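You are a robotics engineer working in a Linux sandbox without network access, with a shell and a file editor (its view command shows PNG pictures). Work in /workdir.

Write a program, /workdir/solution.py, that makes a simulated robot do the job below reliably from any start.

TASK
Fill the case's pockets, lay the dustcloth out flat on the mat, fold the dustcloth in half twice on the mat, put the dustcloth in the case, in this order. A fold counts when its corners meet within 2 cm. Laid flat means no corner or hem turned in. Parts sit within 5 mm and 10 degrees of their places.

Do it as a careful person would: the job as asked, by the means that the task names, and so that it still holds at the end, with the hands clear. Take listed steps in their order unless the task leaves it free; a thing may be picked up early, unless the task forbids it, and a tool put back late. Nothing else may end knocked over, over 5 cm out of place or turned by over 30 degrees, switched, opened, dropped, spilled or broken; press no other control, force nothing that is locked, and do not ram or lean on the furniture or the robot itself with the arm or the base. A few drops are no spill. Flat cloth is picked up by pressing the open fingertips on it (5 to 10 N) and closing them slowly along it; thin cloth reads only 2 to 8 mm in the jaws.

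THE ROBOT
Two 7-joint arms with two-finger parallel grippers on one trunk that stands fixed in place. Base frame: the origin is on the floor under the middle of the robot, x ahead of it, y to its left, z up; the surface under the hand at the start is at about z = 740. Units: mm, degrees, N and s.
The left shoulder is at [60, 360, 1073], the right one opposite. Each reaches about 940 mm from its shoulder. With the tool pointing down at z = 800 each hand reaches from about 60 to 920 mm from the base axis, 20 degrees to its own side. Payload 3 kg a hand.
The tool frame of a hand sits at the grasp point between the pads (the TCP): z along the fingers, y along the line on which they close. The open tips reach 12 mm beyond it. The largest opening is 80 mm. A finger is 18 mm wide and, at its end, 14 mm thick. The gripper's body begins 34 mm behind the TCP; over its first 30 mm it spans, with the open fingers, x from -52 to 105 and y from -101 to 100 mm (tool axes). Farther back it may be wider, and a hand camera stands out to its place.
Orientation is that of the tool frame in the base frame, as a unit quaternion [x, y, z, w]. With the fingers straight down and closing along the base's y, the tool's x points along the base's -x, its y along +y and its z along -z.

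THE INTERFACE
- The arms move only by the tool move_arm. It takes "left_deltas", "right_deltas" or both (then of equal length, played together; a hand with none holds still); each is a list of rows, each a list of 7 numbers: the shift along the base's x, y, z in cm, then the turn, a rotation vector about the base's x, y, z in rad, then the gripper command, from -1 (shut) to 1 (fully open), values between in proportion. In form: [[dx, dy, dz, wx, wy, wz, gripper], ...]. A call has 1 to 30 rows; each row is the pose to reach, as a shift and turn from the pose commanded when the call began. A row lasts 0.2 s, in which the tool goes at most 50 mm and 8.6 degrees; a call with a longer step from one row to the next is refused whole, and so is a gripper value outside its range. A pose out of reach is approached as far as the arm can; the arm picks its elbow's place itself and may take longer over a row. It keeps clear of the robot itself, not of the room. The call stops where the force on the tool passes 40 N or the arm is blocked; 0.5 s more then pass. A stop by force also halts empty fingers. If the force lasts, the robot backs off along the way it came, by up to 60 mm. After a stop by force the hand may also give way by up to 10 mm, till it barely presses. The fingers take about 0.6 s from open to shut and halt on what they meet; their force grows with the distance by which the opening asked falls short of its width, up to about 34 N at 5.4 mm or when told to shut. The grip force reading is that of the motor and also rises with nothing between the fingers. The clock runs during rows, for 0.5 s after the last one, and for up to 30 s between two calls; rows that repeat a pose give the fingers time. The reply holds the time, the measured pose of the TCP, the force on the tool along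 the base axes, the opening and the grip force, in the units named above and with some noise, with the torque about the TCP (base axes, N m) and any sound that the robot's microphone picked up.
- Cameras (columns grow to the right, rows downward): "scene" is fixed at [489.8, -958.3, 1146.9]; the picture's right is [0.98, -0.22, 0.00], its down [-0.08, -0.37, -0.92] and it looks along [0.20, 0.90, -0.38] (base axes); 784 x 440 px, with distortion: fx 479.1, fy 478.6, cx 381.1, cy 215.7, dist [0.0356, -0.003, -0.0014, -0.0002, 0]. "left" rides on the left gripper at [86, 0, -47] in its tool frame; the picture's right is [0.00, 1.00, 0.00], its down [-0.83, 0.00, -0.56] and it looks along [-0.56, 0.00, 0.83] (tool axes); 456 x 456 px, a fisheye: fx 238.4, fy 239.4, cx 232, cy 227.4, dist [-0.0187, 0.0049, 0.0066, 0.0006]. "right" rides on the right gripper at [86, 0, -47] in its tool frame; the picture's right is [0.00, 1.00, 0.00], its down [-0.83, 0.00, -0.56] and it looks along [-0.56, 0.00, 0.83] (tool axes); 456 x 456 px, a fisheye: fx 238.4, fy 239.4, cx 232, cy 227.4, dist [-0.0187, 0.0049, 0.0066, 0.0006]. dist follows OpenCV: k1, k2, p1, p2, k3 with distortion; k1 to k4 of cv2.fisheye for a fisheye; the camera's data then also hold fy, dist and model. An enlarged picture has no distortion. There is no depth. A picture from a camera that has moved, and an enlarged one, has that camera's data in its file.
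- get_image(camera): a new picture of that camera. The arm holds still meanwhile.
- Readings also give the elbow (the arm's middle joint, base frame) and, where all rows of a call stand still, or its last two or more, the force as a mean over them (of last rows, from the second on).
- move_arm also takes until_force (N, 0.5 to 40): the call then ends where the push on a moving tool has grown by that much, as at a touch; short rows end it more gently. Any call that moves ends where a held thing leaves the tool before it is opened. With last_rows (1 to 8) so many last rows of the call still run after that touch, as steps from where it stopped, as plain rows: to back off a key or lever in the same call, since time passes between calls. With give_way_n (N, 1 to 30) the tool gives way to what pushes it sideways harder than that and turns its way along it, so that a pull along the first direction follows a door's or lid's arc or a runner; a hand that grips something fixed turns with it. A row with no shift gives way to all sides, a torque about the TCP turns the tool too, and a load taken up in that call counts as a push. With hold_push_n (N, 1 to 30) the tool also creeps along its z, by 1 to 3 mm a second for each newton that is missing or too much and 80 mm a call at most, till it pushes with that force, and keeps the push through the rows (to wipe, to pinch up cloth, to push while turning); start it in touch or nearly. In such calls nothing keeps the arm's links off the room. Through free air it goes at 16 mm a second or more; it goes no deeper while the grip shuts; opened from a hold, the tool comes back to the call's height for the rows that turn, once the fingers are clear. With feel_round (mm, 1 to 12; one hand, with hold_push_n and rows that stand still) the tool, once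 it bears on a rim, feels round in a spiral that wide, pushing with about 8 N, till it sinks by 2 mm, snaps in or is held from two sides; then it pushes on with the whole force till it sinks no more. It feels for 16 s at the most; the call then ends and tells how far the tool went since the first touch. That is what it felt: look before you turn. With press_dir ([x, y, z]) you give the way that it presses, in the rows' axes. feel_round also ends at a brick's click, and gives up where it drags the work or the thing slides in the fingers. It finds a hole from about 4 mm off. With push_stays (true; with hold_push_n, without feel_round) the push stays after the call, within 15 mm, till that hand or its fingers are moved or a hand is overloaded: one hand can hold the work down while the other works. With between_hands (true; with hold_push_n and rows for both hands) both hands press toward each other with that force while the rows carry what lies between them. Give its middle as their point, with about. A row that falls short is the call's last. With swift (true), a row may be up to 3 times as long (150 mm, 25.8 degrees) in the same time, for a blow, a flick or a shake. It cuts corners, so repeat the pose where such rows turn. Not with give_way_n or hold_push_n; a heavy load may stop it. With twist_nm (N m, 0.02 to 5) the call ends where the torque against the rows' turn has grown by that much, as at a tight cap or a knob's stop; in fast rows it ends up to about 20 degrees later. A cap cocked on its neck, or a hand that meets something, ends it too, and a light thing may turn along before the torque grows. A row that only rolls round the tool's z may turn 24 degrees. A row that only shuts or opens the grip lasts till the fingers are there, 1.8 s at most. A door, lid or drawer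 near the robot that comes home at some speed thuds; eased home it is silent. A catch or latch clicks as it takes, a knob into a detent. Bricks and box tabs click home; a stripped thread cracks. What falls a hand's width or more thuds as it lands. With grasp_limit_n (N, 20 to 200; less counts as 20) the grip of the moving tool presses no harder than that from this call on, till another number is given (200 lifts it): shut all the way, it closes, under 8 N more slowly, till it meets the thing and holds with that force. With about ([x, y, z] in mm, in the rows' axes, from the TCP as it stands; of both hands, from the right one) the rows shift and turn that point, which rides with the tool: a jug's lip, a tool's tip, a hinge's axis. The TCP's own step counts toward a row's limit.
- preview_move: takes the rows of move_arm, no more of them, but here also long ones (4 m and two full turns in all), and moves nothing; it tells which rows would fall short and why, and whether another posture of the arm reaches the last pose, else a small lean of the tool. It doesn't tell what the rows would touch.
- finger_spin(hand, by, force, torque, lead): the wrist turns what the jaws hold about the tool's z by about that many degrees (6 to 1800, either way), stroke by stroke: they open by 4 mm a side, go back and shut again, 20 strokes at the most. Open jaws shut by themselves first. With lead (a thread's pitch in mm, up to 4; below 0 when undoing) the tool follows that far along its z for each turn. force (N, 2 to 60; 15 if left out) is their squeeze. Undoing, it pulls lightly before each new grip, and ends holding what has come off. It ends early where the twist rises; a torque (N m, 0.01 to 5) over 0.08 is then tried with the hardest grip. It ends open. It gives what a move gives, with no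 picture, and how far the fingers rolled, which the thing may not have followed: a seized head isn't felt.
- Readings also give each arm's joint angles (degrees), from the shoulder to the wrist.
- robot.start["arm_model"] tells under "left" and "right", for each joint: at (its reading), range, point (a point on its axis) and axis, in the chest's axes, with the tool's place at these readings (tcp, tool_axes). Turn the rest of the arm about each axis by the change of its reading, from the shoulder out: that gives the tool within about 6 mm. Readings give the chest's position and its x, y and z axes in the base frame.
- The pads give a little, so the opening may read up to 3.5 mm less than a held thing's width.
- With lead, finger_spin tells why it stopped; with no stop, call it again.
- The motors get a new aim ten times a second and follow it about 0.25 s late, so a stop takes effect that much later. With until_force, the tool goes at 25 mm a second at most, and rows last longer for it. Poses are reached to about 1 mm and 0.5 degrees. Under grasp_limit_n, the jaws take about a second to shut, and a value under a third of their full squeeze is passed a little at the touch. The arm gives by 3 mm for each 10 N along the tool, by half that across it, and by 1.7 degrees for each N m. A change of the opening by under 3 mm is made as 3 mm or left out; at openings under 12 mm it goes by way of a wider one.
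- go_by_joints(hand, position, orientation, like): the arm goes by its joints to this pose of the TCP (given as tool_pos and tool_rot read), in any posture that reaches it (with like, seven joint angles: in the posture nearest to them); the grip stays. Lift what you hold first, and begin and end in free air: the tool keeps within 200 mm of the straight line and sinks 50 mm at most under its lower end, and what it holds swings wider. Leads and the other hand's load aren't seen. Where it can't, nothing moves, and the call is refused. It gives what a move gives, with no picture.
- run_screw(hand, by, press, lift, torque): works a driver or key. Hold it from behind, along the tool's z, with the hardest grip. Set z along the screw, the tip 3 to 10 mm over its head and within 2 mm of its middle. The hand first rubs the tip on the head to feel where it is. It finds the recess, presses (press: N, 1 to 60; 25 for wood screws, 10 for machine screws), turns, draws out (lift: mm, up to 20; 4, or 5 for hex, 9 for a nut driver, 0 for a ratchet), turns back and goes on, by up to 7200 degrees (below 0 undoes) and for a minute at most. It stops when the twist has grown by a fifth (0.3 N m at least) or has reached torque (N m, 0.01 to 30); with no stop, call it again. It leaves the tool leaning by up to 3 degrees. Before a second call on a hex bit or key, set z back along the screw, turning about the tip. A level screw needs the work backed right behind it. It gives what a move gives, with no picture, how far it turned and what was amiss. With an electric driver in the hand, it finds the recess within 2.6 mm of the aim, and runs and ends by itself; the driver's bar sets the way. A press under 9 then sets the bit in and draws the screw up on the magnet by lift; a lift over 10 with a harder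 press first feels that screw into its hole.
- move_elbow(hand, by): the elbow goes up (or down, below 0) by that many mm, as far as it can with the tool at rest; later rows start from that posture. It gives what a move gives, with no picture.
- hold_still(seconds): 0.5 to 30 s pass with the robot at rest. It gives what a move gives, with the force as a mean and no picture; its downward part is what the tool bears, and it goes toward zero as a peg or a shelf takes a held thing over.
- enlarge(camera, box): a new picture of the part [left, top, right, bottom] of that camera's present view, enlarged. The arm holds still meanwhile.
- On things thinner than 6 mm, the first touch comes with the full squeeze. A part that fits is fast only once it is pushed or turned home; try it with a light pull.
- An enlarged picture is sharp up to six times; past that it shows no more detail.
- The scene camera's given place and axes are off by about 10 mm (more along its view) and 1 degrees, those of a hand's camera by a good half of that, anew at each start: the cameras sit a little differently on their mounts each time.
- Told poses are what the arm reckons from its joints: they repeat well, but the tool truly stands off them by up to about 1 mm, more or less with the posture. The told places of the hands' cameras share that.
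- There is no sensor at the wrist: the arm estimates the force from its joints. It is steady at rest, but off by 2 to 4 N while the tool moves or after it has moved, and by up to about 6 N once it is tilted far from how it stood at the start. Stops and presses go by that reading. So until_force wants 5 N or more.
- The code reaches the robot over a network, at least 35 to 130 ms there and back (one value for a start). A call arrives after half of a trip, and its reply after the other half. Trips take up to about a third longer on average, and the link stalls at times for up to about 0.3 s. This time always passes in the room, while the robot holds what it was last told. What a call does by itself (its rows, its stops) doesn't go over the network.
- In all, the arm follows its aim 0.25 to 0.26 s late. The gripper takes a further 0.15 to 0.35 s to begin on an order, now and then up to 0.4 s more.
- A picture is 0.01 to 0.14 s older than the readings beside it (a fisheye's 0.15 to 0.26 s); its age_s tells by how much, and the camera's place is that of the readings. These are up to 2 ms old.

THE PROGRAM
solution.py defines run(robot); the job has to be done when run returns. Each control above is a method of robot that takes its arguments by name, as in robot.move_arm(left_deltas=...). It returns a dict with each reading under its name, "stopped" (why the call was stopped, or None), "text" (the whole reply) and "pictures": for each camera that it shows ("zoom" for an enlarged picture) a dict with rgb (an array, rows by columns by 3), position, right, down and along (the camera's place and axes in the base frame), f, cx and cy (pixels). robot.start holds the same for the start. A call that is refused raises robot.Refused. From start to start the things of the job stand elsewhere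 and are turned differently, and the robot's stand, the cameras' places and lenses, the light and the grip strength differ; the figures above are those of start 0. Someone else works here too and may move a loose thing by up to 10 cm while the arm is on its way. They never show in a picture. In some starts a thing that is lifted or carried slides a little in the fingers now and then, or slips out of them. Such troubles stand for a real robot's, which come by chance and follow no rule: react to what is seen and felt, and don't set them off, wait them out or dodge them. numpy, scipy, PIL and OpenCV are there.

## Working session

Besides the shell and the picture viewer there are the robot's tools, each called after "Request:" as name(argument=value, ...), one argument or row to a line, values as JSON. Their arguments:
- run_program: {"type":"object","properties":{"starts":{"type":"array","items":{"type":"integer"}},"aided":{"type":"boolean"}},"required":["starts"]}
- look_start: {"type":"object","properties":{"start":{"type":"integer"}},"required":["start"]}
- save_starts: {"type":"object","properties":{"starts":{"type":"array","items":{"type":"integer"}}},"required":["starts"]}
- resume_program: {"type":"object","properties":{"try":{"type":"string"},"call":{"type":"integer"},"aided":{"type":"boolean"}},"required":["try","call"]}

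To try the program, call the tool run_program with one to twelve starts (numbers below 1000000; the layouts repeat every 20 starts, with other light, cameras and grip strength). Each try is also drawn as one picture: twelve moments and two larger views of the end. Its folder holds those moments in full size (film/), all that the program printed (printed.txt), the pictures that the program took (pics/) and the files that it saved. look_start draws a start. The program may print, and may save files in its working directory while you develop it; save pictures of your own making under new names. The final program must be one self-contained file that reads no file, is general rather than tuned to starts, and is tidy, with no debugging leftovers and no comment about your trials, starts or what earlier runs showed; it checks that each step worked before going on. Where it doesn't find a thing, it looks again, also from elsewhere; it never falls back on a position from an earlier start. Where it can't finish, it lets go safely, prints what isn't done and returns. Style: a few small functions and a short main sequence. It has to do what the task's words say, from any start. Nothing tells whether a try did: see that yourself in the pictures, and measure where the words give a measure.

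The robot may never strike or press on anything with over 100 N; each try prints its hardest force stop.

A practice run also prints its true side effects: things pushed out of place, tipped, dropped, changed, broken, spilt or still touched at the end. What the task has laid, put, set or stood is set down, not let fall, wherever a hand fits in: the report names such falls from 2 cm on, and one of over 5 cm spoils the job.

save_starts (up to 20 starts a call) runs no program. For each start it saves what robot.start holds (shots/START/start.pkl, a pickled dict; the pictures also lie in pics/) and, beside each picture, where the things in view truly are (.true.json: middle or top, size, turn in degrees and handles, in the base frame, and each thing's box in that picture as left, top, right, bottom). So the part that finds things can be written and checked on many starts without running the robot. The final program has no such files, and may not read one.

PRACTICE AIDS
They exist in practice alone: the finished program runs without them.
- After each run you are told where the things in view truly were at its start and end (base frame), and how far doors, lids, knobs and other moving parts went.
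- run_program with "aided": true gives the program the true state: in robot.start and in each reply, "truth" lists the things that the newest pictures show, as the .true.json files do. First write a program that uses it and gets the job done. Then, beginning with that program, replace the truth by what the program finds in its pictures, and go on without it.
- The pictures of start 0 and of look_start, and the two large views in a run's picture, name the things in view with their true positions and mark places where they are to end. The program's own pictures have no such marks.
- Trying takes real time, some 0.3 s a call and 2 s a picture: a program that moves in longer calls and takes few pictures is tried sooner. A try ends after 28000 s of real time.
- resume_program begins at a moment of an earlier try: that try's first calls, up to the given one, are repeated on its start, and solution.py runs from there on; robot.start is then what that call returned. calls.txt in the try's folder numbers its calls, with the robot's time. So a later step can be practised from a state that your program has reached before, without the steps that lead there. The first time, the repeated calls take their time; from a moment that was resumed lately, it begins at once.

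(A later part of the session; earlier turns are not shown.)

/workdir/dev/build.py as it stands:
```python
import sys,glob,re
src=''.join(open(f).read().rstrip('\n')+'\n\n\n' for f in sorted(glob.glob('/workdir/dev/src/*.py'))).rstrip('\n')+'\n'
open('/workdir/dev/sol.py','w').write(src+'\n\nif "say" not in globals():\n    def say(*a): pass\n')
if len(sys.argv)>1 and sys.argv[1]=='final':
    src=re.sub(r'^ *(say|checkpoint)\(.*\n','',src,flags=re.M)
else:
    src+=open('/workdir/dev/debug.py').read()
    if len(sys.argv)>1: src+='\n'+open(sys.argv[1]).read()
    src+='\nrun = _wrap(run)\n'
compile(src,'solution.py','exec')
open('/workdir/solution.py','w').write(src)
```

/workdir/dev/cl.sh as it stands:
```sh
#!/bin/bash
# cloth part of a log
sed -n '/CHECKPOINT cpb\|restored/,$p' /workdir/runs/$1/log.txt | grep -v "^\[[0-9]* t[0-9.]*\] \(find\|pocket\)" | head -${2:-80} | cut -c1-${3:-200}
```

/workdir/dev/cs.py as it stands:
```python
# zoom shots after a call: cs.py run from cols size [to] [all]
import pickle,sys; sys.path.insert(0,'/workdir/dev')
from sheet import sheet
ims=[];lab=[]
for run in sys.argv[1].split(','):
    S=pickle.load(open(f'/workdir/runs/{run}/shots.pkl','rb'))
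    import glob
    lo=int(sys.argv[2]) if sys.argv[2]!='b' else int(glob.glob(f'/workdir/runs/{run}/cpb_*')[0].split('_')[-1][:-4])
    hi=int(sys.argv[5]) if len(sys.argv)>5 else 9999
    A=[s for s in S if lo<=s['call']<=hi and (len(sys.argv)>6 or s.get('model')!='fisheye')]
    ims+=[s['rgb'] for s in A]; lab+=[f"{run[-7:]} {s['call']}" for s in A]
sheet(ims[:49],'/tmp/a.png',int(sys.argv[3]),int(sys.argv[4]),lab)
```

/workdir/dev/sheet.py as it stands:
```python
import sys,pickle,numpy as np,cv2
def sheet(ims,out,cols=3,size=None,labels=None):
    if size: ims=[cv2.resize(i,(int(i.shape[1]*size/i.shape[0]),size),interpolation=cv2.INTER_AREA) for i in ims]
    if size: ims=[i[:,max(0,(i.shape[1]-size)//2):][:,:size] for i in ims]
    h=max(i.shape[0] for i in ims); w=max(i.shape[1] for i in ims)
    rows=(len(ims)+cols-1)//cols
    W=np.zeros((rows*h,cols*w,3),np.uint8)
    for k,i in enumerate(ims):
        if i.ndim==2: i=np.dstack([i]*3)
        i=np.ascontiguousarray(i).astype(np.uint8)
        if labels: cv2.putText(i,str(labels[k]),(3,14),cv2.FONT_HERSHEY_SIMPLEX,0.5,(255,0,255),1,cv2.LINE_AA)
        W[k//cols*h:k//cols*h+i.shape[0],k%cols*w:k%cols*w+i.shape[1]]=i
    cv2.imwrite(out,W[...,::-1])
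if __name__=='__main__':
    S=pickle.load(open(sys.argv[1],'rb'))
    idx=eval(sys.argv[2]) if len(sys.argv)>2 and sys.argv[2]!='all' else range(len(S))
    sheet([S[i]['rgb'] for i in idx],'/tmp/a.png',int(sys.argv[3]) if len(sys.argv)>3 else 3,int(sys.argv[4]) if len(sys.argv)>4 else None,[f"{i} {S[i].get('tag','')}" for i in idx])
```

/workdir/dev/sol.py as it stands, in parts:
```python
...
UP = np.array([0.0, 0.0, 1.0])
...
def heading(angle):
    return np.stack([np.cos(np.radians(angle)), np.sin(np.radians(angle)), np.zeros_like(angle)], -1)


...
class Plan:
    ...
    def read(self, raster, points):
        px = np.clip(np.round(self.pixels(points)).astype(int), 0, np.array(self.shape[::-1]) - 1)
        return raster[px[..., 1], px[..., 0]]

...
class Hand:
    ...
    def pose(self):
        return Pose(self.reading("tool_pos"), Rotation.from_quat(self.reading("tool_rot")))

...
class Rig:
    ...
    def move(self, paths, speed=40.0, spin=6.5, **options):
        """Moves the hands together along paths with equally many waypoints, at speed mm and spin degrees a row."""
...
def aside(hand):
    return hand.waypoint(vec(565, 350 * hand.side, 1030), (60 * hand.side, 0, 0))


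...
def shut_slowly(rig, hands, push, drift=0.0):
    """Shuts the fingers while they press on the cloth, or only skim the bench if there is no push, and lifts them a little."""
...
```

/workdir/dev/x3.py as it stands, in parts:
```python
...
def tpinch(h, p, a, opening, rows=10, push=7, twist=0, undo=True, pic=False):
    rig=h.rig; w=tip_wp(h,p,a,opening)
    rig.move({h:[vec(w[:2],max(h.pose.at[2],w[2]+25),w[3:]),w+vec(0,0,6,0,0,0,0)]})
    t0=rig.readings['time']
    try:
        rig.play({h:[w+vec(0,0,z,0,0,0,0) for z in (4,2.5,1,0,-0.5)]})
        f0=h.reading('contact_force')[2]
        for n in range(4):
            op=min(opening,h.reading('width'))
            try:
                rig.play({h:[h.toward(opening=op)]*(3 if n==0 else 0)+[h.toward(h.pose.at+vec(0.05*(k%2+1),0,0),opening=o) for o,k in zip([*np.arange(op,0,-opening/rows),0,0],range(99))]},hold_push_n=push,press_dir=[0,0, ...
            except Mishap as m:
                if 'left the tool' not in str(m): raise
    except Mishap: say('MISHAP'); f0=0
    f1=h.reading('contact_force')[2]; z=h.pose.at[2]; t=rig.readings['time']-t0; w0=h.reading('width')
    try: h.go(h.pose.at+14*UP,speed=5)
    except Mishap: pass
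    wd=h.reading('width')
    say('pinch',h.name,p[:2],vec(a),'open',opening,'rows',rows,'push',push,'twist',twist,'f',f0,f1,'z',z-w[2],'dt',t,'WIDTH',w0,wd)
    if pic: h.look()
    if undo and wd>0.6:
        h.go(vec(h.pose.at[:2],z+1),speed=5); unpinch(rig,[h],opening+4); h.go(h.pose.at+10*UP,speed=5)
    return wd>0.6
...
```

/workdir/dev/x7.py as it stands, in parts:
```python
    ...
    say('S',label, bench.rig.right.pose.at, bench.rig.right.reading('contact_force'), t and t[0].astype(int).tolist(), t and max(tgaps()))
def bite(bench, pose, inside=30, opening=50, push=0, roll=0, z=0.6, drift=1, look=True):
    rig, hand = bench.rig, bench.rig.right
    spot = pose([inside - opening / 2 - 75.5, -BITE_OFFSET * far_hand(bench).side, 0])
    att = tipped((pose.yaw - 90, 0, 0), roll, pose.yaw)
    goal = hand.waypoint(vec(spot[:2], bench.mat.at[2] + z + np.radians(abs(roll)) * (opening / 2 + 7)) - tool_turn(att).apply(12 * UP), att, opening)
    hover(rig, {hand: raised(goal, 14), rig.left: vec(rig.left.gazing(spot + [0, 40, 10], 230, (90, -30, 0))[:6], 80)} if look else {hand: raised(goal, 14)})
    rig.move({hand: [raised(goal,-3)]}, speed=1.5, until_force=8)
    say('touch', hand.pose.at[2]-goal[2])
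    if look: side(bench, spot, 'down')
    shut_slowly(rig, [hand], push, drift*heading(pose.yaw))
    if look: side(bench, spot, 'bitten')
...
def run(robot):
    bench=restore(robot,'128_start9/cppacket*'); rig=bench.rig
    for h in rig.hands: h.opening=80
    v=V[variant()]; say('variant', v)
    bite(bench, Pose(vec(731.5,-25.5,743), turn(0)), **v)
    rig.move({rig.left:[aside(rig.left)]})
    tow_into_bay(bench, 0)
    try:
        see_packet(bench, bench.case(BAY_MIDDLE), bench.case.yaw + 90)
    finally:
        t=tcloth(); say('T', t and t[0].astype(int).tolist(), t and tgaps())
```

View /tmp/a.png

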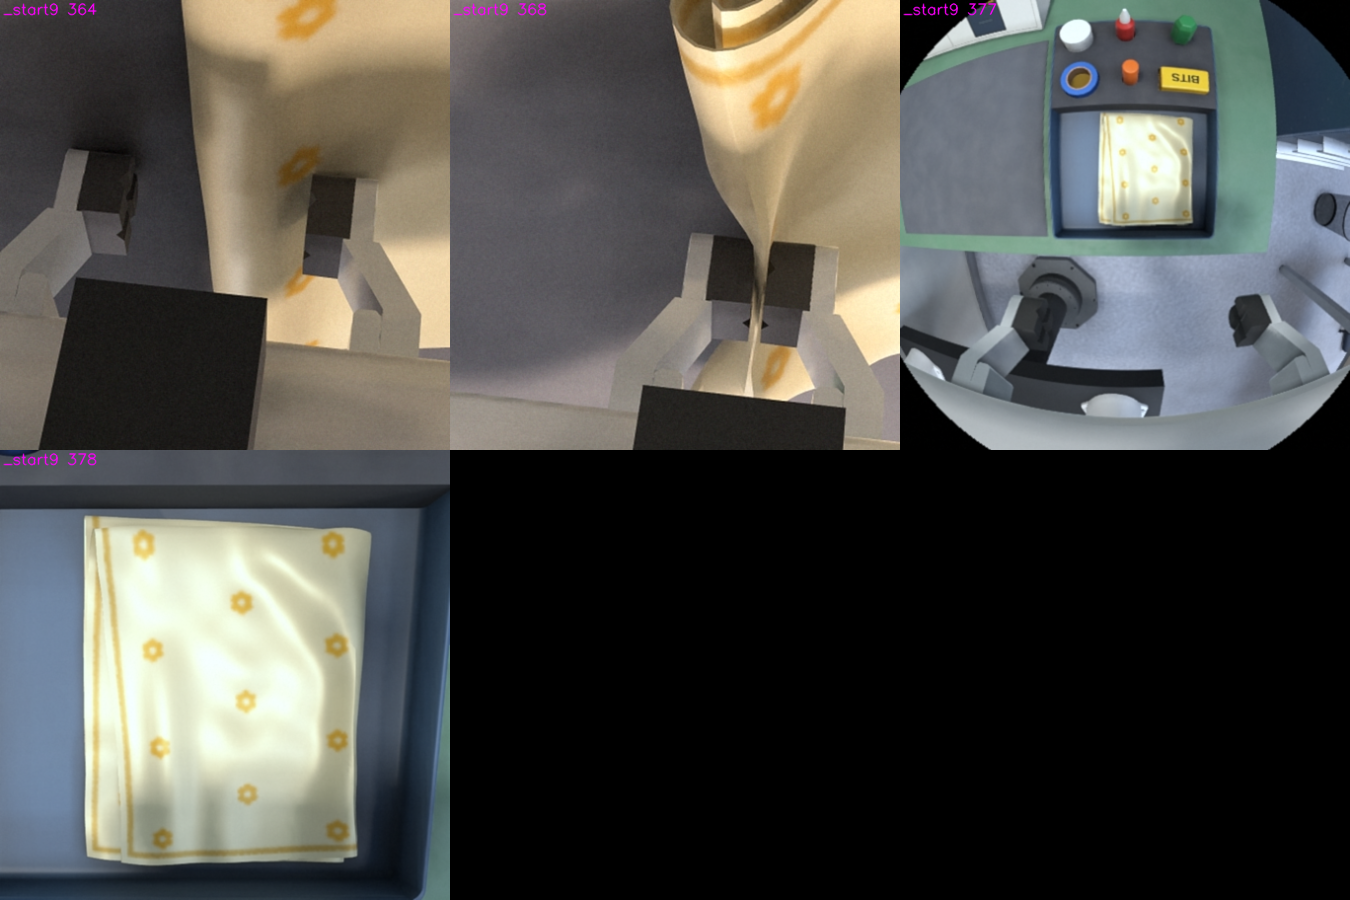

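```bash
cd /workdir && cat > dev/shear.py <<'EOF'
import re,glob,sys,ast,numpy as np
for f in sorted(glob.glob('runs/1[12][0-9]_start*/log.txt')):
    L=open(f).read().splitlines(); last=None; out=[]
    for l in L:
        m=re.search(r'\] cloth .*?\((\[\[.*\]\]), ([\d.]+), (\[.*\])\)',l)
        if m: last=np.array(ast.literal_eval(m.group(1)),float)
        if '] packet' in l and last is not None:
            c=last[np.argsort(last[:,2],kind='stable')]
            inbay=c[:,1].mean()<-250+ (100 if 'start11' in f or 'start12' in f else 0) and c[:,0].mean()<700
            way=np.array([0,1.]) if inbay else np.array([1.,0]); ac=np.array([-way[1],way[0]])
            d=(last[:,:2]-last[:,:2].mean(0))
            out.append(('BAY' if inbay else 'mat')+' along '+str((d@way).round().astype(int).tolist())+' across '+str((d@ac).round().astype(int).tolist())+' z '+str((last[:,2]-last[:,2].min()).astype(int).tolist())+' st '+l.split()[-1])
        if re.search(r'\] shut (22|30|0) ',l) and out and out[-1].startswith('mat'): out.append('   '+l.split('] ')[1][:40])
    if any(o.startswith('BAY') for o in out):
        print(f.split('/')[1]); [print('  ',o) for o in out]
EOF
python3 dev/shear.py | head -150
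```

```text
111_start7
   mat along [-6, -10, 0, 16] across [3, 3, -4, -2] z [1, 0, 15, 4] st 160.17913818359375)
      shut 22 ('right', 2.9)
   BAY along [0, 2, -6, 4] across [11, -7, -18, 15] z [0, 0, 10, 7] st 162.71255493164062)
112_start7
   mat along [-4, -5, 2, 6] across [5, 2, -4, -4] z [1, 0, 7, 5] st 153.63235473632812)
      shut 22 ('right', 4.3)
   BAY along [0, -2, -1, 4] across [4, 2, -2, -4] z [1, 0, 6, 5] st 182.0)
113_start0
   mat along [0, -1, 3, -3] across [2, 0, -4, 0] z [0, 1, 4, 8] st 12.5
      shut 22 ('right', 2.8)
   BAY along [4, 4, 4, -12] across [1, -1, -4, 3] z [0, 1, 4, 6] st 18.6
113_start3
   mat along [-1, -1, 4, -3] across [1, -1, -2, 2] z [0, 1, 8, 7] st 18.5
      shut 22 ('right', 2.4)
   BAY along [4, 3, 4, -11] across [0, -2, -2, 4] z [0, 1, 8, 3] st 18.4
113_start4
   mat along [-2, 2, 5, -6] across [-1, -1, -1, 2] z [0, 0, 0, 5] st 18.0
      shut 22 ('right', 2.6)
   BAY along [4, 6, 4, -14] across [-2, 0, 0, 2] z [0, 0, 1, 4] st 18.6
114_start0
   mat along [0, -1, 3, -3] across [2, 0, -4, 0] z [0, 1, 4, 8] st 12.5
      shut 22 ('right', 2.5)
   BAY along [3, 3, 5, -11] across [2, -1, -4, 3] z [0, 1, 4, 6] st 16.9
123_start1
   mat along [0, -2, 8, -4] across [1, -1, 0, 0] z [0, 1, 2, 10] st 13.2
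      shut 22 ('right', 1.8)
   BAY along [-3, -3, 13, -6] across [2, 0, -2, 0] z [0, 1, 0, 9] st 20.0
   mat along [-2, -2, 8, -4] across [2, 0, -1, -1] z [0, 0, 5, 10] st 14.1
      shut 22 ('right', 1.8)
   BAY along [-8, 4, 13, -9] across [4, 2, 0, -6] z [0, 0, 4, 7] st 35.4
123_start18
   mat along [1, 3, -2, -2] across [-2, 0, -1, 3] z [3, 2, 1, 0] st 3.6
      shut 22 ('right', 3.0)
   BAY along [0, 2, 0, -2] across [-1, 1, -1, 1] z [2, 1, 0, 0] st 2.8
123_start7
   mat along [2, 4, 6, -14] across [10, 6, -3, -12] z [0, 0, 17, 15] st 17.0
      shut 22 ('right', 0.0)
   mat along [2, -2, 0, -2] across [-1, 4, 2, -4] z [10, 9, 0, 7] st 7.0
      shut 22 ('right', 3.0)
   BAY along [0, 2, -2, 0] across [1, 0, 1, -1] z [7, 8, 0, 6] st 3.2
123_start8
   mat along [2, 1, -2, -1] across [0, 1, 0, 0] z [4, 5, 0, 3] st 4.1
      shut 22 ('right', 2.8)
   BAY along [0, 2, -2, 0] across [-1, -1, 2, 1] z [3, 4, 0, 2] st 2.8
123_start9
   mat along [-2, -4, 14, -8] across [8, 8, 2, -18] z [1, 2, 0, 12] st 11.2
      shut 22 ('right', 3.0)
   BAY along [0, 0, 9, -8] across [8, 8, 2, -18] z [0, 1, 2, 13] st 12.2
128_start9
   mat along [-1, -2, 6, -4] across [-1, -1, 0, 1] z [0, 1, 2, 8] st 12.0
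      shut 22 ('right', 2.1)
   BAY along [-2, 14, 12, -24] across [-2, -2, 4, 1] z [0, 0, 2, 7] st 18.0
```

```bash
cd /workdir && for r in 123_start1 123_start18 123_start7 123_start8 123_start9 128_start9 113_start0 113_start3; do echo == $r; grep -B3 -A6 "\] strip " runs/$r/log.txt | grep "cloth\|strip\|hooked\|span" | cut -c1-170 | head -8; grep "\] span" runs/$r/log.txt | head -3; done
```

```text
== 123_start1
[275 t548.2] CHECKPOINT cpstrip 275
[280 t554.5] cloth [662.1 -15.6 743. ] 50 ([[805, 73, 743], [801, 74, 743], [510, 69, 732], [517, 66, 725]], 0.5, [4, 295, 289, 291, 285, 10])
[280 t554.5] strip 804.0 [  72. -107.] [  74. -104.]
[285 t571.3] hooked 2.1 2.1
[298 t599.0] cloth [732.9 -14.6 743. ] 27 ([[803, 72, 743], [801, 70, 744], [811, 71, 745], [799, 71, 753]], 0.27, [3, 8, 11, 10, 9, 14])
[445 t978.5] CHECKPOINT cpstrip 445
[450 t984.8] cloth [661.4 -16.1 743. ] 50 ([[806, 72, 743], [804, 70, 744], [509, 72, 733], [513, 69, 728]], 0.5, [3, 297, 293, 295, 291, 7])
[450 t984.8] strip 805.0 [  72. -104.] [  71. -106.]
[269 t532.1] span 275.2 2.1 1.8
[439 t962.4] span 278.4 2.1 2.1
== 123_start18
[352 t726.9] CHECKPOINT cpstrip 352
[357 t733.1] cloth [660.8 -16.4 743. ] 51 ([[513, 68, 733], [511, 70, 740], [808, 68, 743], [807, 74, 743]], 0.53, [8, 295, 294, 297, 296, 6])
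[357 t733.1] strip 806.0 [  73. -107.] [  73. -106.]
[362 t748.9] hooked 2.7 2.7
[375 t776.3] cloth [729.7 -15.5 743. ] 27 ([[805, 70, 746], [807, 72, 745], [802, 71, 744], [802, 75, 743]], 0.27, [3, 4, 7, 5, 6, 4])
[346 t710.9] span 281.2 2.2 2.2
== 123_start7
[335 t713.1] CHECKPOINT cpstrip 335
[340 t719.2] cloth [656.6 -14.7 743. ] 51 ([[804, 72, 743], [802, 69, 744], [513, 60, 734], [528, 47, 739]], 0.5, [4, 291, 277, 289, 275, 20])
[340 t719.2] strip 801.0 [  74. -104.] [  74. -105.]
[345 t735.8] hooked 10.7 2.6
[358 t764.1] cloth [724.9 -12.4 743. ] 27 ([[799, 74, 743], [801, 70, 743], [803, 61, 760], [783, 52, 758]], 0.27, [4, 22, 31, 19, 30, 22])
[489 t1097.8] span 276.7 2.2 2.2
[495 t1114.5] CHECKPOINT cpstrip 495
[499 t1119.3] cloth [658.  -16.4 743. ] 51 ([[510, 68, 735], [510, 70, 728], [804, 70, 750], [798, 61, 758]], 0.51, [7, 294, 289, 295, 290, 13])
[329 t696.7] span 277.8 1.9 2.2
[489 t1097.8] span 276.7 2.2 2.2
== 123_start8
[343 t749.7] CHECKPOINT cpstrip 343
[348 t755.5] cloth [660.1 -16.4 743. ] 51 ([[512, 69, 736], [507, 67, 733], [803, 73, 743], [804, 72, 751]], 0.51, [6, 291, 292, 296, 298, 8])
[348 t755.5] strip 805.0 [  71. -107.] [  73. -105.]
[353 t771.5] hooked 3.4 2.2
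[367 t801.0] cloth [730.6 -14.7 743. ] 27 ([[805, 73, 747], [804, 74, 748], [801, 73, 743], [802, 73, 746]], 0.27, [2, 6, 3, 6, 3, 3])
[337 t733.1] span 277.6 2.2 2.2
== 123_start9
[363 t764.7] CHECKPOINT cpstrip 363
[368 t770.9] cloth [658.4 -15.7 743. ] 51 ([[802, 72, 750], [800, 73, 750], [507, 67, 743], [528, 45, 739]], 0.51, [2, 295, 276, 293, 274, 31])
[368 t770.9] strip 803.0 [  72. -106.] [  73. -105.]
[373 t787.7] hooked 2.5 2.3
[387 t817.0] cloth [730.9 -13.3 743. ] 26 ([[795, 75, 748], [793, 76, 749], [812, 69, 747], [790, 50, 759]], 0.26, [2, 18, 28, 20, 28, 31])
[357 t748.0] span 277.4 2.1 2.1
== 128_start9
[350 t772.8] cloth [660.7 -25.8 743. ] 51 ([[806, 61, 749], [802, 63, 747], [508, 59, 737], [515, 60, 729]], 0.51, [5, 298, 292, 294, 288, 11])
[350 t772.8] strip 805.0 [  62. -116.] [  63. -116.]
[355 t789.9] hooked 2.3 2.3
[369 t818.8] cloth [731.4 -24.6 743. ] 27 ([[803, 60, 747], [802, 60, 748], [810, 61, 749], [800, 62, 755]], 0.27, [1, 7, 9, 8, 8, 12])
== 113_start0
[283 t553.0] cloth [659.3 -16.3 743. ] 50 ([[804, 73, 743], [802, 72, 744], [510, 67, 732], [513, 69, 726]], 0.5, [2, 294, 292, 292, 290, 7])
[283 t553.0] strip 801.8 [  72. -107.] [  73. -105.]
[288 t569.5] hooked 2.2 2.2
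[301 t596.8] cloth [724.9 -15.8 743. ] 26 ([[801, 72, 743], [800, 70, 744], [804, 66, 747], [798, 70, 751]], 0.27, [2, 8, 9, 6, 7, 8])
[272 t531.1] span 275.6 2.2 2.0
== 113_start3
[321 t639.7] cloth [660.  -16.8 743. ] 50 ([[803, 72, 743], [799, 72, 744], [511, 66, 732], [510, 67, 730]], 0.51, [4, 292, 293, 288, 289, 2])
[321 t639.7] strip 803.0 [  71. -107.] [  73.6 -105. ]
[326 t656.4] hooked 2.2 2.2
[310 t617.6] span 275.5 2.0 2.2
```

```bash
cd /workdir && cat dev/src/50_sight.py && cat dev/debug.py | head -120
```

```text
# ---------------------------------------------------------------- seeing the cloth

SHORT_SIDE, LONG_SIDE, STRIPE_INSET = 293.0, 350.0, 6.0
cloth_yellow = tinted(46, 30, 0.11)


@dataclass(eq=False)
class Tip:
    """A point where the cloth's outline juts out, the direction in which it points, and how like a corner it looks."""
    at: np.ndarray
    way: float
    likeness: float


class Cloth:
    """The cloth as one picture shows it, taken as lying at the plan's level."""

    def __init__(self, view, plan, outline_px):
        self.view, self.plan = view, plan
        self.mask = cv2.fillPoly(np.zeros(plan.shape, np.uint8), [outline_px], 1)
        ring = plan.world(np.vstack([outline_px, outline_px[:1]]))
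        run = vec(0, np.cumsum(norm(np.diff(ring, axis=0))))
        self.outline = np.transpose([np.interp(np.arange(0, run[-1], 2.0), run, axis) for axis in ring.T])
        self.area = self.mask.sum() * plan.cell ** 2
        self.middle = plan.world(np.argwhere(self.mask).mean(0)[::-1])

    def covers(self, points):
        return self.plan.read(self.mask, points) > 0

    def farthest(self, way):
        return self.outline[np.argmax(self.outline @ heading(way))]

    @cached_property
    def stripes(self):
        """Where the plan shows the darker stripe that runs along the hems, from 0 to 1."""
        rgb = cv2.GaussianBlur(self.view.sample(self.plan.points) / self.view.grey, (0, 0), 0.7)
        pale = np.where(grown(rgb[..., 0] > 0, -3), rgb[..., 2] / np.maximum(rgb[..., 0], 1e-3), 0)
        return np.clip((cv2.morphologyEx(pale, cv2.MORPH_BLACKHAT, disc(4)) - 0.04) / 0.05, 0, 1) * self.mask

    @cached_property
    def tips(self):
        ahead, behind = (unit(np.roll(self.outline, step, 0) - self.outline) for step in (-18, 18))
        inward = unit(ahead + behind)
        sharpness = np.where(self.covers(self.outline + 6 * inward), (ahead * behind).sum(1), -1)
        hemmed = self.plan.read(cv2.dilate(self.stripes, disc(9)), self.outline)
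        hemmed = np.min([np.mean([np.roll(hemmed, side * step) for step in range(6, 24)], 0) for side in (1, -1)], 0)
        sharpest = (sharpness == maximum_filter1d(sharpness, 21, mode="wrap")) & (sharpness > -0.8)
        return [Tip(self.outline[i], bearing(-inward[i]), hemmed[i] - abs(sharpness[i]) / 2) for i in np.flatnonzero(sharpest)]

    def hem_between(self, one, other):
        """The share of the way between two tips along which the hem's stripe can be followed, and that course."""
        along, steps = unit(other.at - one.at), np.arange(15, norm(other.at - one.at) - 15, 2.0)
        offsets = np.arange(-34.0, 35)
        band = one.at + steps[:, None, None] * along + offsets[:, None] * np.cross(UP, along)
        stripe = self.plan.read(self.stripes, band)
        totals = [np.where(np.abs(offsets) < 18, stripe[0], -np.inf)]
        for row in stripe[1:]:
            totals.append(row + maximum_filter1d(totals[-1], 3))
        course = [np.argmax(np.where(np.abs(offsets) < 18, totals[-1], -np.inf))]
        for total in totals[-2::-1]:
            course.append(np.argmax(np.where(np.abs(offsets - offsets[course[-1]]) < 2, total, -np.inf)))
        return totals[-1][course[0]] / len(steps), band[np.arange(len(steps)), course[::-1]]

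    def fit(self, size):
        """The pose of the rectangle of this size (along x, along y) that fits the outline best, and the widest gap."""
        def gaps(x, points):
            return (np.abs(Pose(self.middle + vec(x[:2], 0), turn(x[2])).inverse()(points)[:, :2]) - vec(size) / 2).max(1)

        best = min((least_squares(gaps, [0, 0, yaw], args=(self.outline[::3],), loss="soft_l1") for yaw in (0, -40, 40, 80)),
                   key=lambda fit: fit.cost).x
        pose = Pose(self.middle + vec(best[:2], 0), turn(wrap(best[2], 180)))
        return pose, np.abs(gaps(best, self.outline)).max()

    def corner(self, way):
        """The middle of the corner that points in a compass direction, and how broadly its tip is cut off."""
        depth = self.outline @ heading(way)
        tip = self.outline[depth > depth.max() - 4]
        return tip.mean(0), np.ptp(tip @ heading(way + 90)) - 8

    def stagger(self, way):
        """How far the uppermost layer's corner lies back from the outline's corner that points in a compass direction."""
        corner, _ = self.corner(way)
        nearby, setbacks = self.outline[norm(self.outline - corner) < 35], []
        depths, steps = np.arange(50.0), np.arange(20, 100, 2.0)
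        for along, inward in permutations(-heading(vec(way + 45, way - 45))):
            start = (nearby @ along).min() * along + (nearby @ inward).min() * inward
            across = depths[:, None, None] + np.linspace(-0.3, 0.3, 31)[:, None] * steps
            share = self.plan.read(self.stripes, start + steps[:, None] * along + across[..., None] * inward).mean(2).max(1)
            stripes = depths[(share == maximum_filter1d(share, 7)) & (share > 0.55)]
            setbacks.append(stripes.max(initial=STRIPE_INSET) - STRIPE_INSET)
        say("stagger", vec(setbacks))
        return norm(setbacks)


def out_of_sight(bench, view, plan, other_hand):
    """The part of a plan where other yellow things may show: the leaflet, the wall, the pockets and the other hand."""
    pockets = bench.case(block(135, 250, 95) + [107, 0, 0])
    hidden = (plan.points[..., 0] > bench.mat.at[0] + 205) | (plan.points[..., 1] > bench.wall_y)
    for points in pockets, other_hand.pose(hand_points(0)):
        hidden |= plan.footprint(view.cast(points, plan.origin[2]))
    return hidden


def find_cloth(bench, view, plan, other_hand):
    """The largest yellow patch, with those parts of it that the light has bleached; or None."""
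    red, shown = np.float32(view.sample(plan.points)[..., 0]), ~out_of_sight(bench, view, plan, other_hand)
    yellow = cloth_yellow(*view.colours(plan)) & shown
    if yellow.sum() * plan.cell ** 2 < 3000:
        return None
    on_table = shown & (red > 0) & (plan.points[..., 0] > bench.edge_x + 3)
    bright, dull = np.percentile(red[yellow], 90), np.percentile(vec(red[on_table & ~yellow], 0), 40)
    bleached = on_table & (red > max(0.8 * bright, 1.15 * dull)) & ~table_green(*view.colours(plan))
    patch = yellow & (red > 0.35 * bright) | bleached
    brighter_side = 2 * red > cv2.dilate(red, disc(4)) + cv2.erode(red, disc(4))
    found = blobs(grown(patch, -3) | patch & brighter_side, least=5000 / plan.cell ** 2)
    return Cloth(view, plan, max(found, key=cv2.contourArea)) if found else None


def see_cloth(bench, near):
    """Looks for the cloth from above with a free hand, first near the given point and then elsewhere."""
    rig, spots = bench.rig, [near] + [bench.mat.at + [-30, y, 0] for y in (0, 300, -330, 150, -150)]
    for _ in range(9):
        spot = vec(np.clip(spots.pop(0)[:2], [660, bench.case.at[1]], [770, bench.wall_y - 220]), bench.mat.at[2] + 1)
        hand = rig.left if has_cloth(rig.right) or (spot[1] > 140 and not has_cloth(rig.left)) else rig.right
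        other, plan = rig.other(hand), Plan(spot, 290, 380, 1.0)
        goals = {hand: hand.gazing(spot, 380, (0, 20, 0)), other: aside(other)}
        hover(rig, {hand: vec(goal[:6], FULL_OPENING) for hand, goal in goals.items() if not has_cloth(hand)})
        view = hand.look()
        cloth = find_cloth(bench, view, plan, other)
        if cloth and (has_cloth(other) or abs(cloth.middle[1] - spot[1]) < 110 or not spots or norm(cloth.middle - near) < 30):
            view = hand.look(surroundings(cloth.outline, 20))
            bench.cloth = find_cloth(bench, view, plan, other) or cloth
            say("cloth", bench.cloth.middle, round(bench.cloth.area / 1025), tcloth() and (tcloth()[0].astype(int).tolist(), tcloth()[1], tgaps()))
            return bench.cloth
        if cloth:
            near = cloth.middle
            spots.insert(0, near)
        if not spots:
            break
    raise Trouble("the dustcloth was not found")


# ======== DEV RECORDER
import pickle as _pk, time as _time
def _log(*a):
    with open('log.txt', 'a') as f: print(*a, file=f)
MAX_CALLS, MAX_REAL, VERBOSE = 1400, 3600, 70
class _Rec:
    def __init__(s, robot):
        s._r = robot; s.start = robot.start; s.Refused = robot.Refused; s.shots = []; s.last = robot.start; s.n = 0; s.count = 0; s.t0 = _time.time(); s.tag = ''; s.truth = robot.start.get('truth')
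    def __getattr__(s, name):
        f = getattr(s._r, name)
        def g(**k):
            if s.count > MAX_CALLS or _time.time() - s.t0 > MAX_REAL: raise SystemExit('dev limit')
            s.count += 1
            r = f(**k); s.n += 1
            if 'left_tool_pos' in r: s.last = r
            if r.get('truth'): s.truth = r['truth']
            if r.get('stopped') and 'as was asked' not in r['stopped']: _log('   [stop]', s.n, r['stopped'][:int(VERBOSE)], r.get('left_contact_force'), r.get('right_contact_force'), *([r.get(h + k) for h in ('left', 'right') for k in ('_tool_pos', '_elbow', '_joint angles')] if 'blocked' in r['stopped'] or 'limit' in r['stopped'] else []))
            odd = [l[:10]+'..'+l[-75:] for l in r.get('text', '').split('\n') if any(w in l for w in ('sound', 'short', 'leant', 'heard', 'thud'))]
            if odd and name != 'move_elbow': _log('   [text]', s.n, odd)
            if 'left_elbow' in r and _RIG and r['left_elbow'][1] > 400: _log('   [elbow]', s.n, r['left_elbow'], r['left_joint angles'])
            for c, p in r.get('pictures', {}).items():
                p = dict(p); p['cam'] = k.get('camera'); p['tag'] = f'c{s.n} {s.tag}'; p['truth'] = r.get('truth'); p['call'] = s.n
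                p['read'] = {a: b for a, b in s.last.items() if a not in ('pictures', 'text', 'arm_model', 'truth')}
                p['mount'] = getattr(_RIG[0], k.get('camera'), None).mount.copy() if _RIG and k.get('camera') in ('left', 'right') else None
                s.shots.append(p)
            return r
        return g
_RIG = []
_rig_init = Rig.__init__
def _init(self, robot):
    _rig_init(self, robot); _RIG[:] = [self]
Rig.__init__ = _init
def say(*a):
    r = _RIG[0].robot
    _log(f"[{r.n} t{r.last['time']}]", *[np.round(x, 1) if isinstance(x, (np.ndarray, float)) else x for x in a])
def truth(name):
    for t in _RIG[0].robot.truth or []:
        if t['name'] == name: return t
np.set_printoptions(suppress=True, linewidth=200)
def _wrap(fn):
    def run(robot):
        rec = _Rec(robot); t0 = _time.time()
        try: fn(rec)
        finally:
            _pk.dump(rec.shots, open('shots.pkl', 'wb')); _log('real', round(_time.time() - t0), 'cpu', round(_time.process_time()))
    return run
import glob as _glob
def checkpoint(bench, name='cp', **extra):
    rig = bench.rig; rig.rest(0.5); r = rig.robot
    state = dict(time=r.last['time'], pos=vec(r.last['left_tool_pos'], r.last['right_tool_pos']), call=r.n, lens={c: dict(p) for c, p in r.start['pictures'].items()},
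                 hands={h.name: (h.mount, h.grey, h.opening) for h in rig.hands}, mat=(bench.mat.at, bench.mat.rot.as_quat()), case=(bench.case.at, bench.case.rot.as_quat()),
                 parts={p.name: (q.at, q.rot.as_quat()) for p, q in bench.parts.items()}, extra=extra, table=(bench.edge_x, bench.wall_y))
    _pk.dump(state, open(f'{name}_{r.n}.pkl', 'wb')); say('CHECKPOINT', name, r.n)
def restore(robot, pattern='*/cp*'):
    best = None
    for f in _glob.glob(f'/workdir/runs/{pattern}.pkl'):
        s = _pk.load(open(f, 'rb'))
        d = abs(s['time'] - robot.start['time']) + norm(s['pos'] - vec(robot.start['left_tool_pos'], robot.start['right_tool_pos']))
        if best is None or d < best[0]: best = d, s, f
    d, s, f = best; _log('restored', f, d)
    robot.start = dict(robot.start, pictures=s['lens']); robot.n = s['call']
    bench = Bench(Rig(robot)); P = lambda a: Pose(a[0], Rotation.from_quat(a[1]))
    for h in bench.rig.hands: h.mount, h.grey, h.opening = s['hands'][h.name]
    bench.mat, bench.case = P(s['mat']), P(s['case'])
    bench.parts = {p: P(s['parts'][p.name]) for p in PARTS if p.name in s['parts']}
    bench.extra = s['extra']; bench.edge_x, bench.wall_y = s.get('table', (530, bench.mat.at[1] + 565))
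    return bench
def tcloth():
    t = truth('dustcloth')
    return t and (np.array(t['own_corners']), t.get('lies_open'))
def scene():
    _RIG[0].robot.get_image(camera='scene')

def tgaps():
    t = tcloth()
    if t: return [round(float(norm(t[0][i] - t[0][j]))) for i, j in combinations(range(4), 2)]
```

```bash
cd /workdir && python3 - <<'EOF'
s=open('dev/x7.py').read()
s=s.replace("shut_slowly(rig, [hand], push, drift*heading(pose.yaw))","shut_slowly(rig, [hand], push, drift*heading(pose.yaw) - sink*np.radians(roll)*UP)")
s=s.replace("drift=1, look=True","drift=1, sink=0, look=True")
import re
s=re.sub(r"V=\[.*\]\n","V=[dict(inside=36, opening=46, roll=6, sink=0.8, look=False), dict(inside=34, opening=48, roll=0, push=22, look=False), dict(inside=36, opening=46, roll=3, push=8, look=False)]\n",s)
s=s.replace("    rig.move({rig.left:[aside(rig.left)]})\n","")
s=s.replace("    finally:\n","    except Mishap: pass\n    finally:\n")
open('dev/x7.py','w').write(s)
EOF
echo 0 > dev/counter; python3 dev/build.py dev/x7.py
```

```text
(no output)
```

Request:
resume_program(
  try="128_start9",
  call=388,
  aided=true,
)

```text
start 9: the program ran to its end; ended at 856 s after 13 calls; force stops 0; side effects: none; picture: runs/138_start9/film.png
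truly, at the start (base frame, mm): grease pot middle [786.0, 94.0, 763.0], turned 130.0 degrees; thread lock bottle middle [836.0, -185.0, 782.0], turned 131.0 degrees; tape roll middle [642.0, -82.0, 754.0], turned -50.0 degrees; wax stick middle [786.0, -198.0, 773.0], turned 131.0 degrees; bit box middle [800.0, -112.0, 756.0], turned 164.0 degrees; short screwdriver middle [732.0, -17.0, 756.0], turned -175.0 degrees; dustcloth middle [735.0, 329.0, 763.0], its own corners [[655.0, 368.0, 741.0], [694.0, 259.0, 741.0], [723.0, 238.0, 741.0], [792.0, 415.0, 750.0]], 21% lying open; mat top [745.0, -50.0, 742.0], turned -90.0 degrees; case top [676.0, -410.0, 744.0], turned -90.0 degrees
truly, at the end (base frame, mm): grease pot middle [889.0, -326.0, 793.0], turned 87.0 degrees; thread lock bottle middle [894.0, -398.0, 812.0], turned 139.0 degrees; tape roll middle [814.0, -332.0, 784.0], turned -75.0 degrees; wax stick middle [813.0, -405.0, 803.0], turned 105.0 degrees; bit box middle [813.0, -483.0, 786.0], turned 89.0 degrees; short screwdriver middle [891.0, -481.0, 794.0], turned 142.0 degrees; dustcloth middle [670.0, -441.0, 747.0], its own corners [[578.0, -383.0, 747.0], [579.0, -379.0, 748.0], [580.0, -373.0, 749.0], [582.0, -391.0, 754.0]], 26% lying open; mat top [745.0, -50.0, 742.0], turned -90.0 degrees; case top [676.0, -410.0, 744.0], turned -90.0 degrees; blue kit case middle [750.0, -410.0, 763.0], turned -90.0 degrees
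```

Request:
resume_program(
  try="128_start9",
  call=388,
  aided=true,
)

```text
start 9: the program ran to its end; ended at 855 s after 13 calls; force stops 0; side effects: none; picture: runs/139_start9/film.png
truly, at the start (base frame, mm): grease pot middle [786.0, 94.0, 763.0], turned 130.0 degrees; thread lock bottle middle [836.0, -185.0, 782.0], turned 131.0 degrees; tape roll middle [642.0, -82.0, 754.0], turned -50.0 degrees; wax stick middle [786.0, -198.0, 773.0], turned 131.0 degrees; bit box middle [800.0, -112.0, 756.0], turned 164.0 degrees; short screwdriver middle [732.0, -17.0, 756.0], turned -175.0 degrees; dustcloth middle [735.0, 329.0, 763.0], its own corners [[655.0, 368.0, 741.0], [694.0, 259.0, 741.0], [723.0, 238.0, 741.0], [792.0, 415.0, 750.0]], 21% lying open; mat top [745.0, -50.0, 742.0], turned -90.0 degrees; case top [676.0, -410.0, 744.0], turned -90.0 degrees
truly, at the end (base frame, mm): grease pot middle [889.0, -326.0, 793.0], turned 87.0 degrees; thread lock bottle middle [894.0, -398.0, 812.0], turned 139.0 degrees; tape roll middle [814.0, -332.0, 784.0], turned -75.0 degrees; wax stick middle [813.0, -405.0, 803.0], turned 105.0 degrees; bit box middle [813.0, -483.0, 786.0], turned 89.0 degrees; short screwdriver middle [891.0, -481.0, 794.0], turned 142.0 degrees; dustcloth middle [678.0, -430.0, 747.0], its own corners [[596.0, -355.0, 748.0], [597.0, -354.0, 748.0], [596.0, -355.0, 750.0], [594.0, -375.0, 753.0]], 26% lying open; mat top [745.0, -50.0, 742.0], turned -90.0 degrees; case top [676.0, -410.0, 744.0], turned -90.0 degrees; blue kit case middle [750.0, -410.0, 763.0], turned -90.0 degrees
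```

Request:
resume_program(
  try="128_start9",
  call=388,
  aided=true,
)

```text
start 9: the program ran to its end; ended at 855 s after 13 calls; force stops 0; side effects: none; picture: runs/140_start9/film.png
truly, at the start (base frame, mm): grease pot middle [786.0, 94.0, 763.0], turned 130.0 degrees; thread lock bottle middle [836.0, -185.0, 782.0], turned 131.0 degrees; tape roll middle [642.0, -82.0, 754.0], turned -50.0 degrees; wax stick middle [786.0, -198.0, 773.0], turned 131.0 degrees; bit box middle [800.0, -112.0, 756.0], turned 164.0 degrees; short screwdriver middle [732.0, -17.0, 756.0], turned -175.0 degrees; dustcloth middle [735.0, 329.0, 763.0], its own corners [[655.0, 368.0, 741.0], [694.0, 259.0, 741.0], [723.0, 238.0, 741.0], [792.0, 415.0, 750.0]], 21% lying open; mat top [745.0, -50.0, 742.0], turned -90.0 degrees; case top [676.0, -410.0, 744.0], turned -90.0 degrees
truly, at the end (base frame, mm): grease pot middle [889.0, -326.0, 793.0], turned 87.0 degrees; thread lock bottle middle [894.0, -398.0, 812.0], turned 139.0 degrees; tape roll middle [814.0, -332.0, 784.0], turned -75.0 degrees; wax stick middle [813.0, -405.0, 803.0], turned 105.0 degrees; bit box middle [813.0, -483.0, 786.0], turned 89.0 degrees; short screwdriver middle [891.0, -481.0, 794.0], turned 142.0 degrees; dustcloth middle [675.0, -432.0, 748.0], its own corners [[589.0, -361.0, 747.0], [590.0, -360.0, 748.0], [590.0, -359.0, 750.0], [588.0, -377.0, 754.0]], 26% lying open; mat top [745.0, -50.0, 742.0], turned -90.0 degrees; case top [676.0, -410.0, 744.0], turned -90.0 degrees; blue kit case middle [750.0, -410.0, 763.0], turned -90.0 degrees
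```

```bash
cd /workdir && for r in 138 139 140; do dev/cl.sh ${r}_start9 30 200; done; python3 dev/cs.py 138_start9,139_start9,140_start9 0 3 450 999 all
```

```text
restored /workdir/runs/128_start9/cppacket_360.pkl 457.29164772548603
[360 t819.4] variant {'inside': 36, 'opening': 46, 'roll': 6, 'sink': 0.8, 'look': False}
[362 t827.7] touch 0.1
[364 t833.2] shut 0 ('right', 6.0)
[369 t851.7] elbow right -61.0 [ -35.9   33.3   24.   110.1  -20.    40.6 -179.8]
[373 t855.0] cloth [ 669.1 -442.2  743. ] 26 ([[578, -383, 747], [579, -379, 748], [580, -373, 749], [582, -391, 754]], 0.26, [4, 10, 11, 6, 14, 19])
[373 t855.0] stagger [21. 13.]
[373 t855.0] packet 5.7 [ 670.  -442.3  743. ] -84.6 [10.8  4.1] 24.7
[373 t855.0] T [[578, -383, 747], [579, -379, 748], [580, -373, 749], [582, -391, 754]] [4, 10, 11, 6, 14, 19]
real 72 cpu 2
restored /workdir/runs/128_start9/cppacket_360.pkl 457.29164772548603
[360 t819.4] variant {'inside': 34, 'opening': 48, 'roll': 0, 'push': 22, 'look': False}
[362 t827.3] touch 2.1
[364 t832.7] shut 22 ('right', 2.5)
[369 t851.3] elbow right -61.6 [ -35.6   33.2   23.8  110.1  -20.1   40.6 -179.5]
[373 t854.7] cloth [ 677.9 -431.1  743. ] 26 ([[596, -355, 748], [597, -354, 748], [596, -355, 750], [594, -375, 753]], 0.26, [1, 2, 21, 2, 22, 20])
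[373 t854.7] stagger [26.  0.]
[373 t854.7] packet 6.6 [ 678.7 -431.5  743. ] 87.4 [8.5 8.2] 26.0
[373 t854.7] T [[596, -355, 748], [597, -354, 748], [596, -355, 750], [594, -375, 753]] [1, 2, 21, 2, 22, 20]
real 91 cpu 1
restored /workdir/runs/128_start9/cppacket_360.pkl 457.29164772548603
[360 t819.4] variant {'inside': 36, 'opening': 46, 'roll': 3, 'push': 8, 'look': False}
[362 t827.4] touch -0.2
[364 t832.8] shut 8 ('right', 2.8)
[369 t851.5] elbow right -60.4 [ -35.3   33.2   23.4  110.2  -19.8   40.6 -179.7]
[373 t854.8] cloth [ 674.9 -432.5  743. ] 26 ([[589, -361, 747], [590, -360, 748], [590, -359, 750], [588, -377, 754]], 0.26, [2, 4, 17, 2, 18, 19])
[373 t854.8] stagger [21.  1.]
[373 t854.8] packet 5.8 [ 675.5 -433.   743. ] 89.4 [5.2 7.4] 21.0
[373 t854.8] T [[589, -361, 747], [590, -360, 748], [590, -359, 750], [588, -377, 754]] [2, 4, 17, 2, 18, 19]
real 73 cpu 1
```

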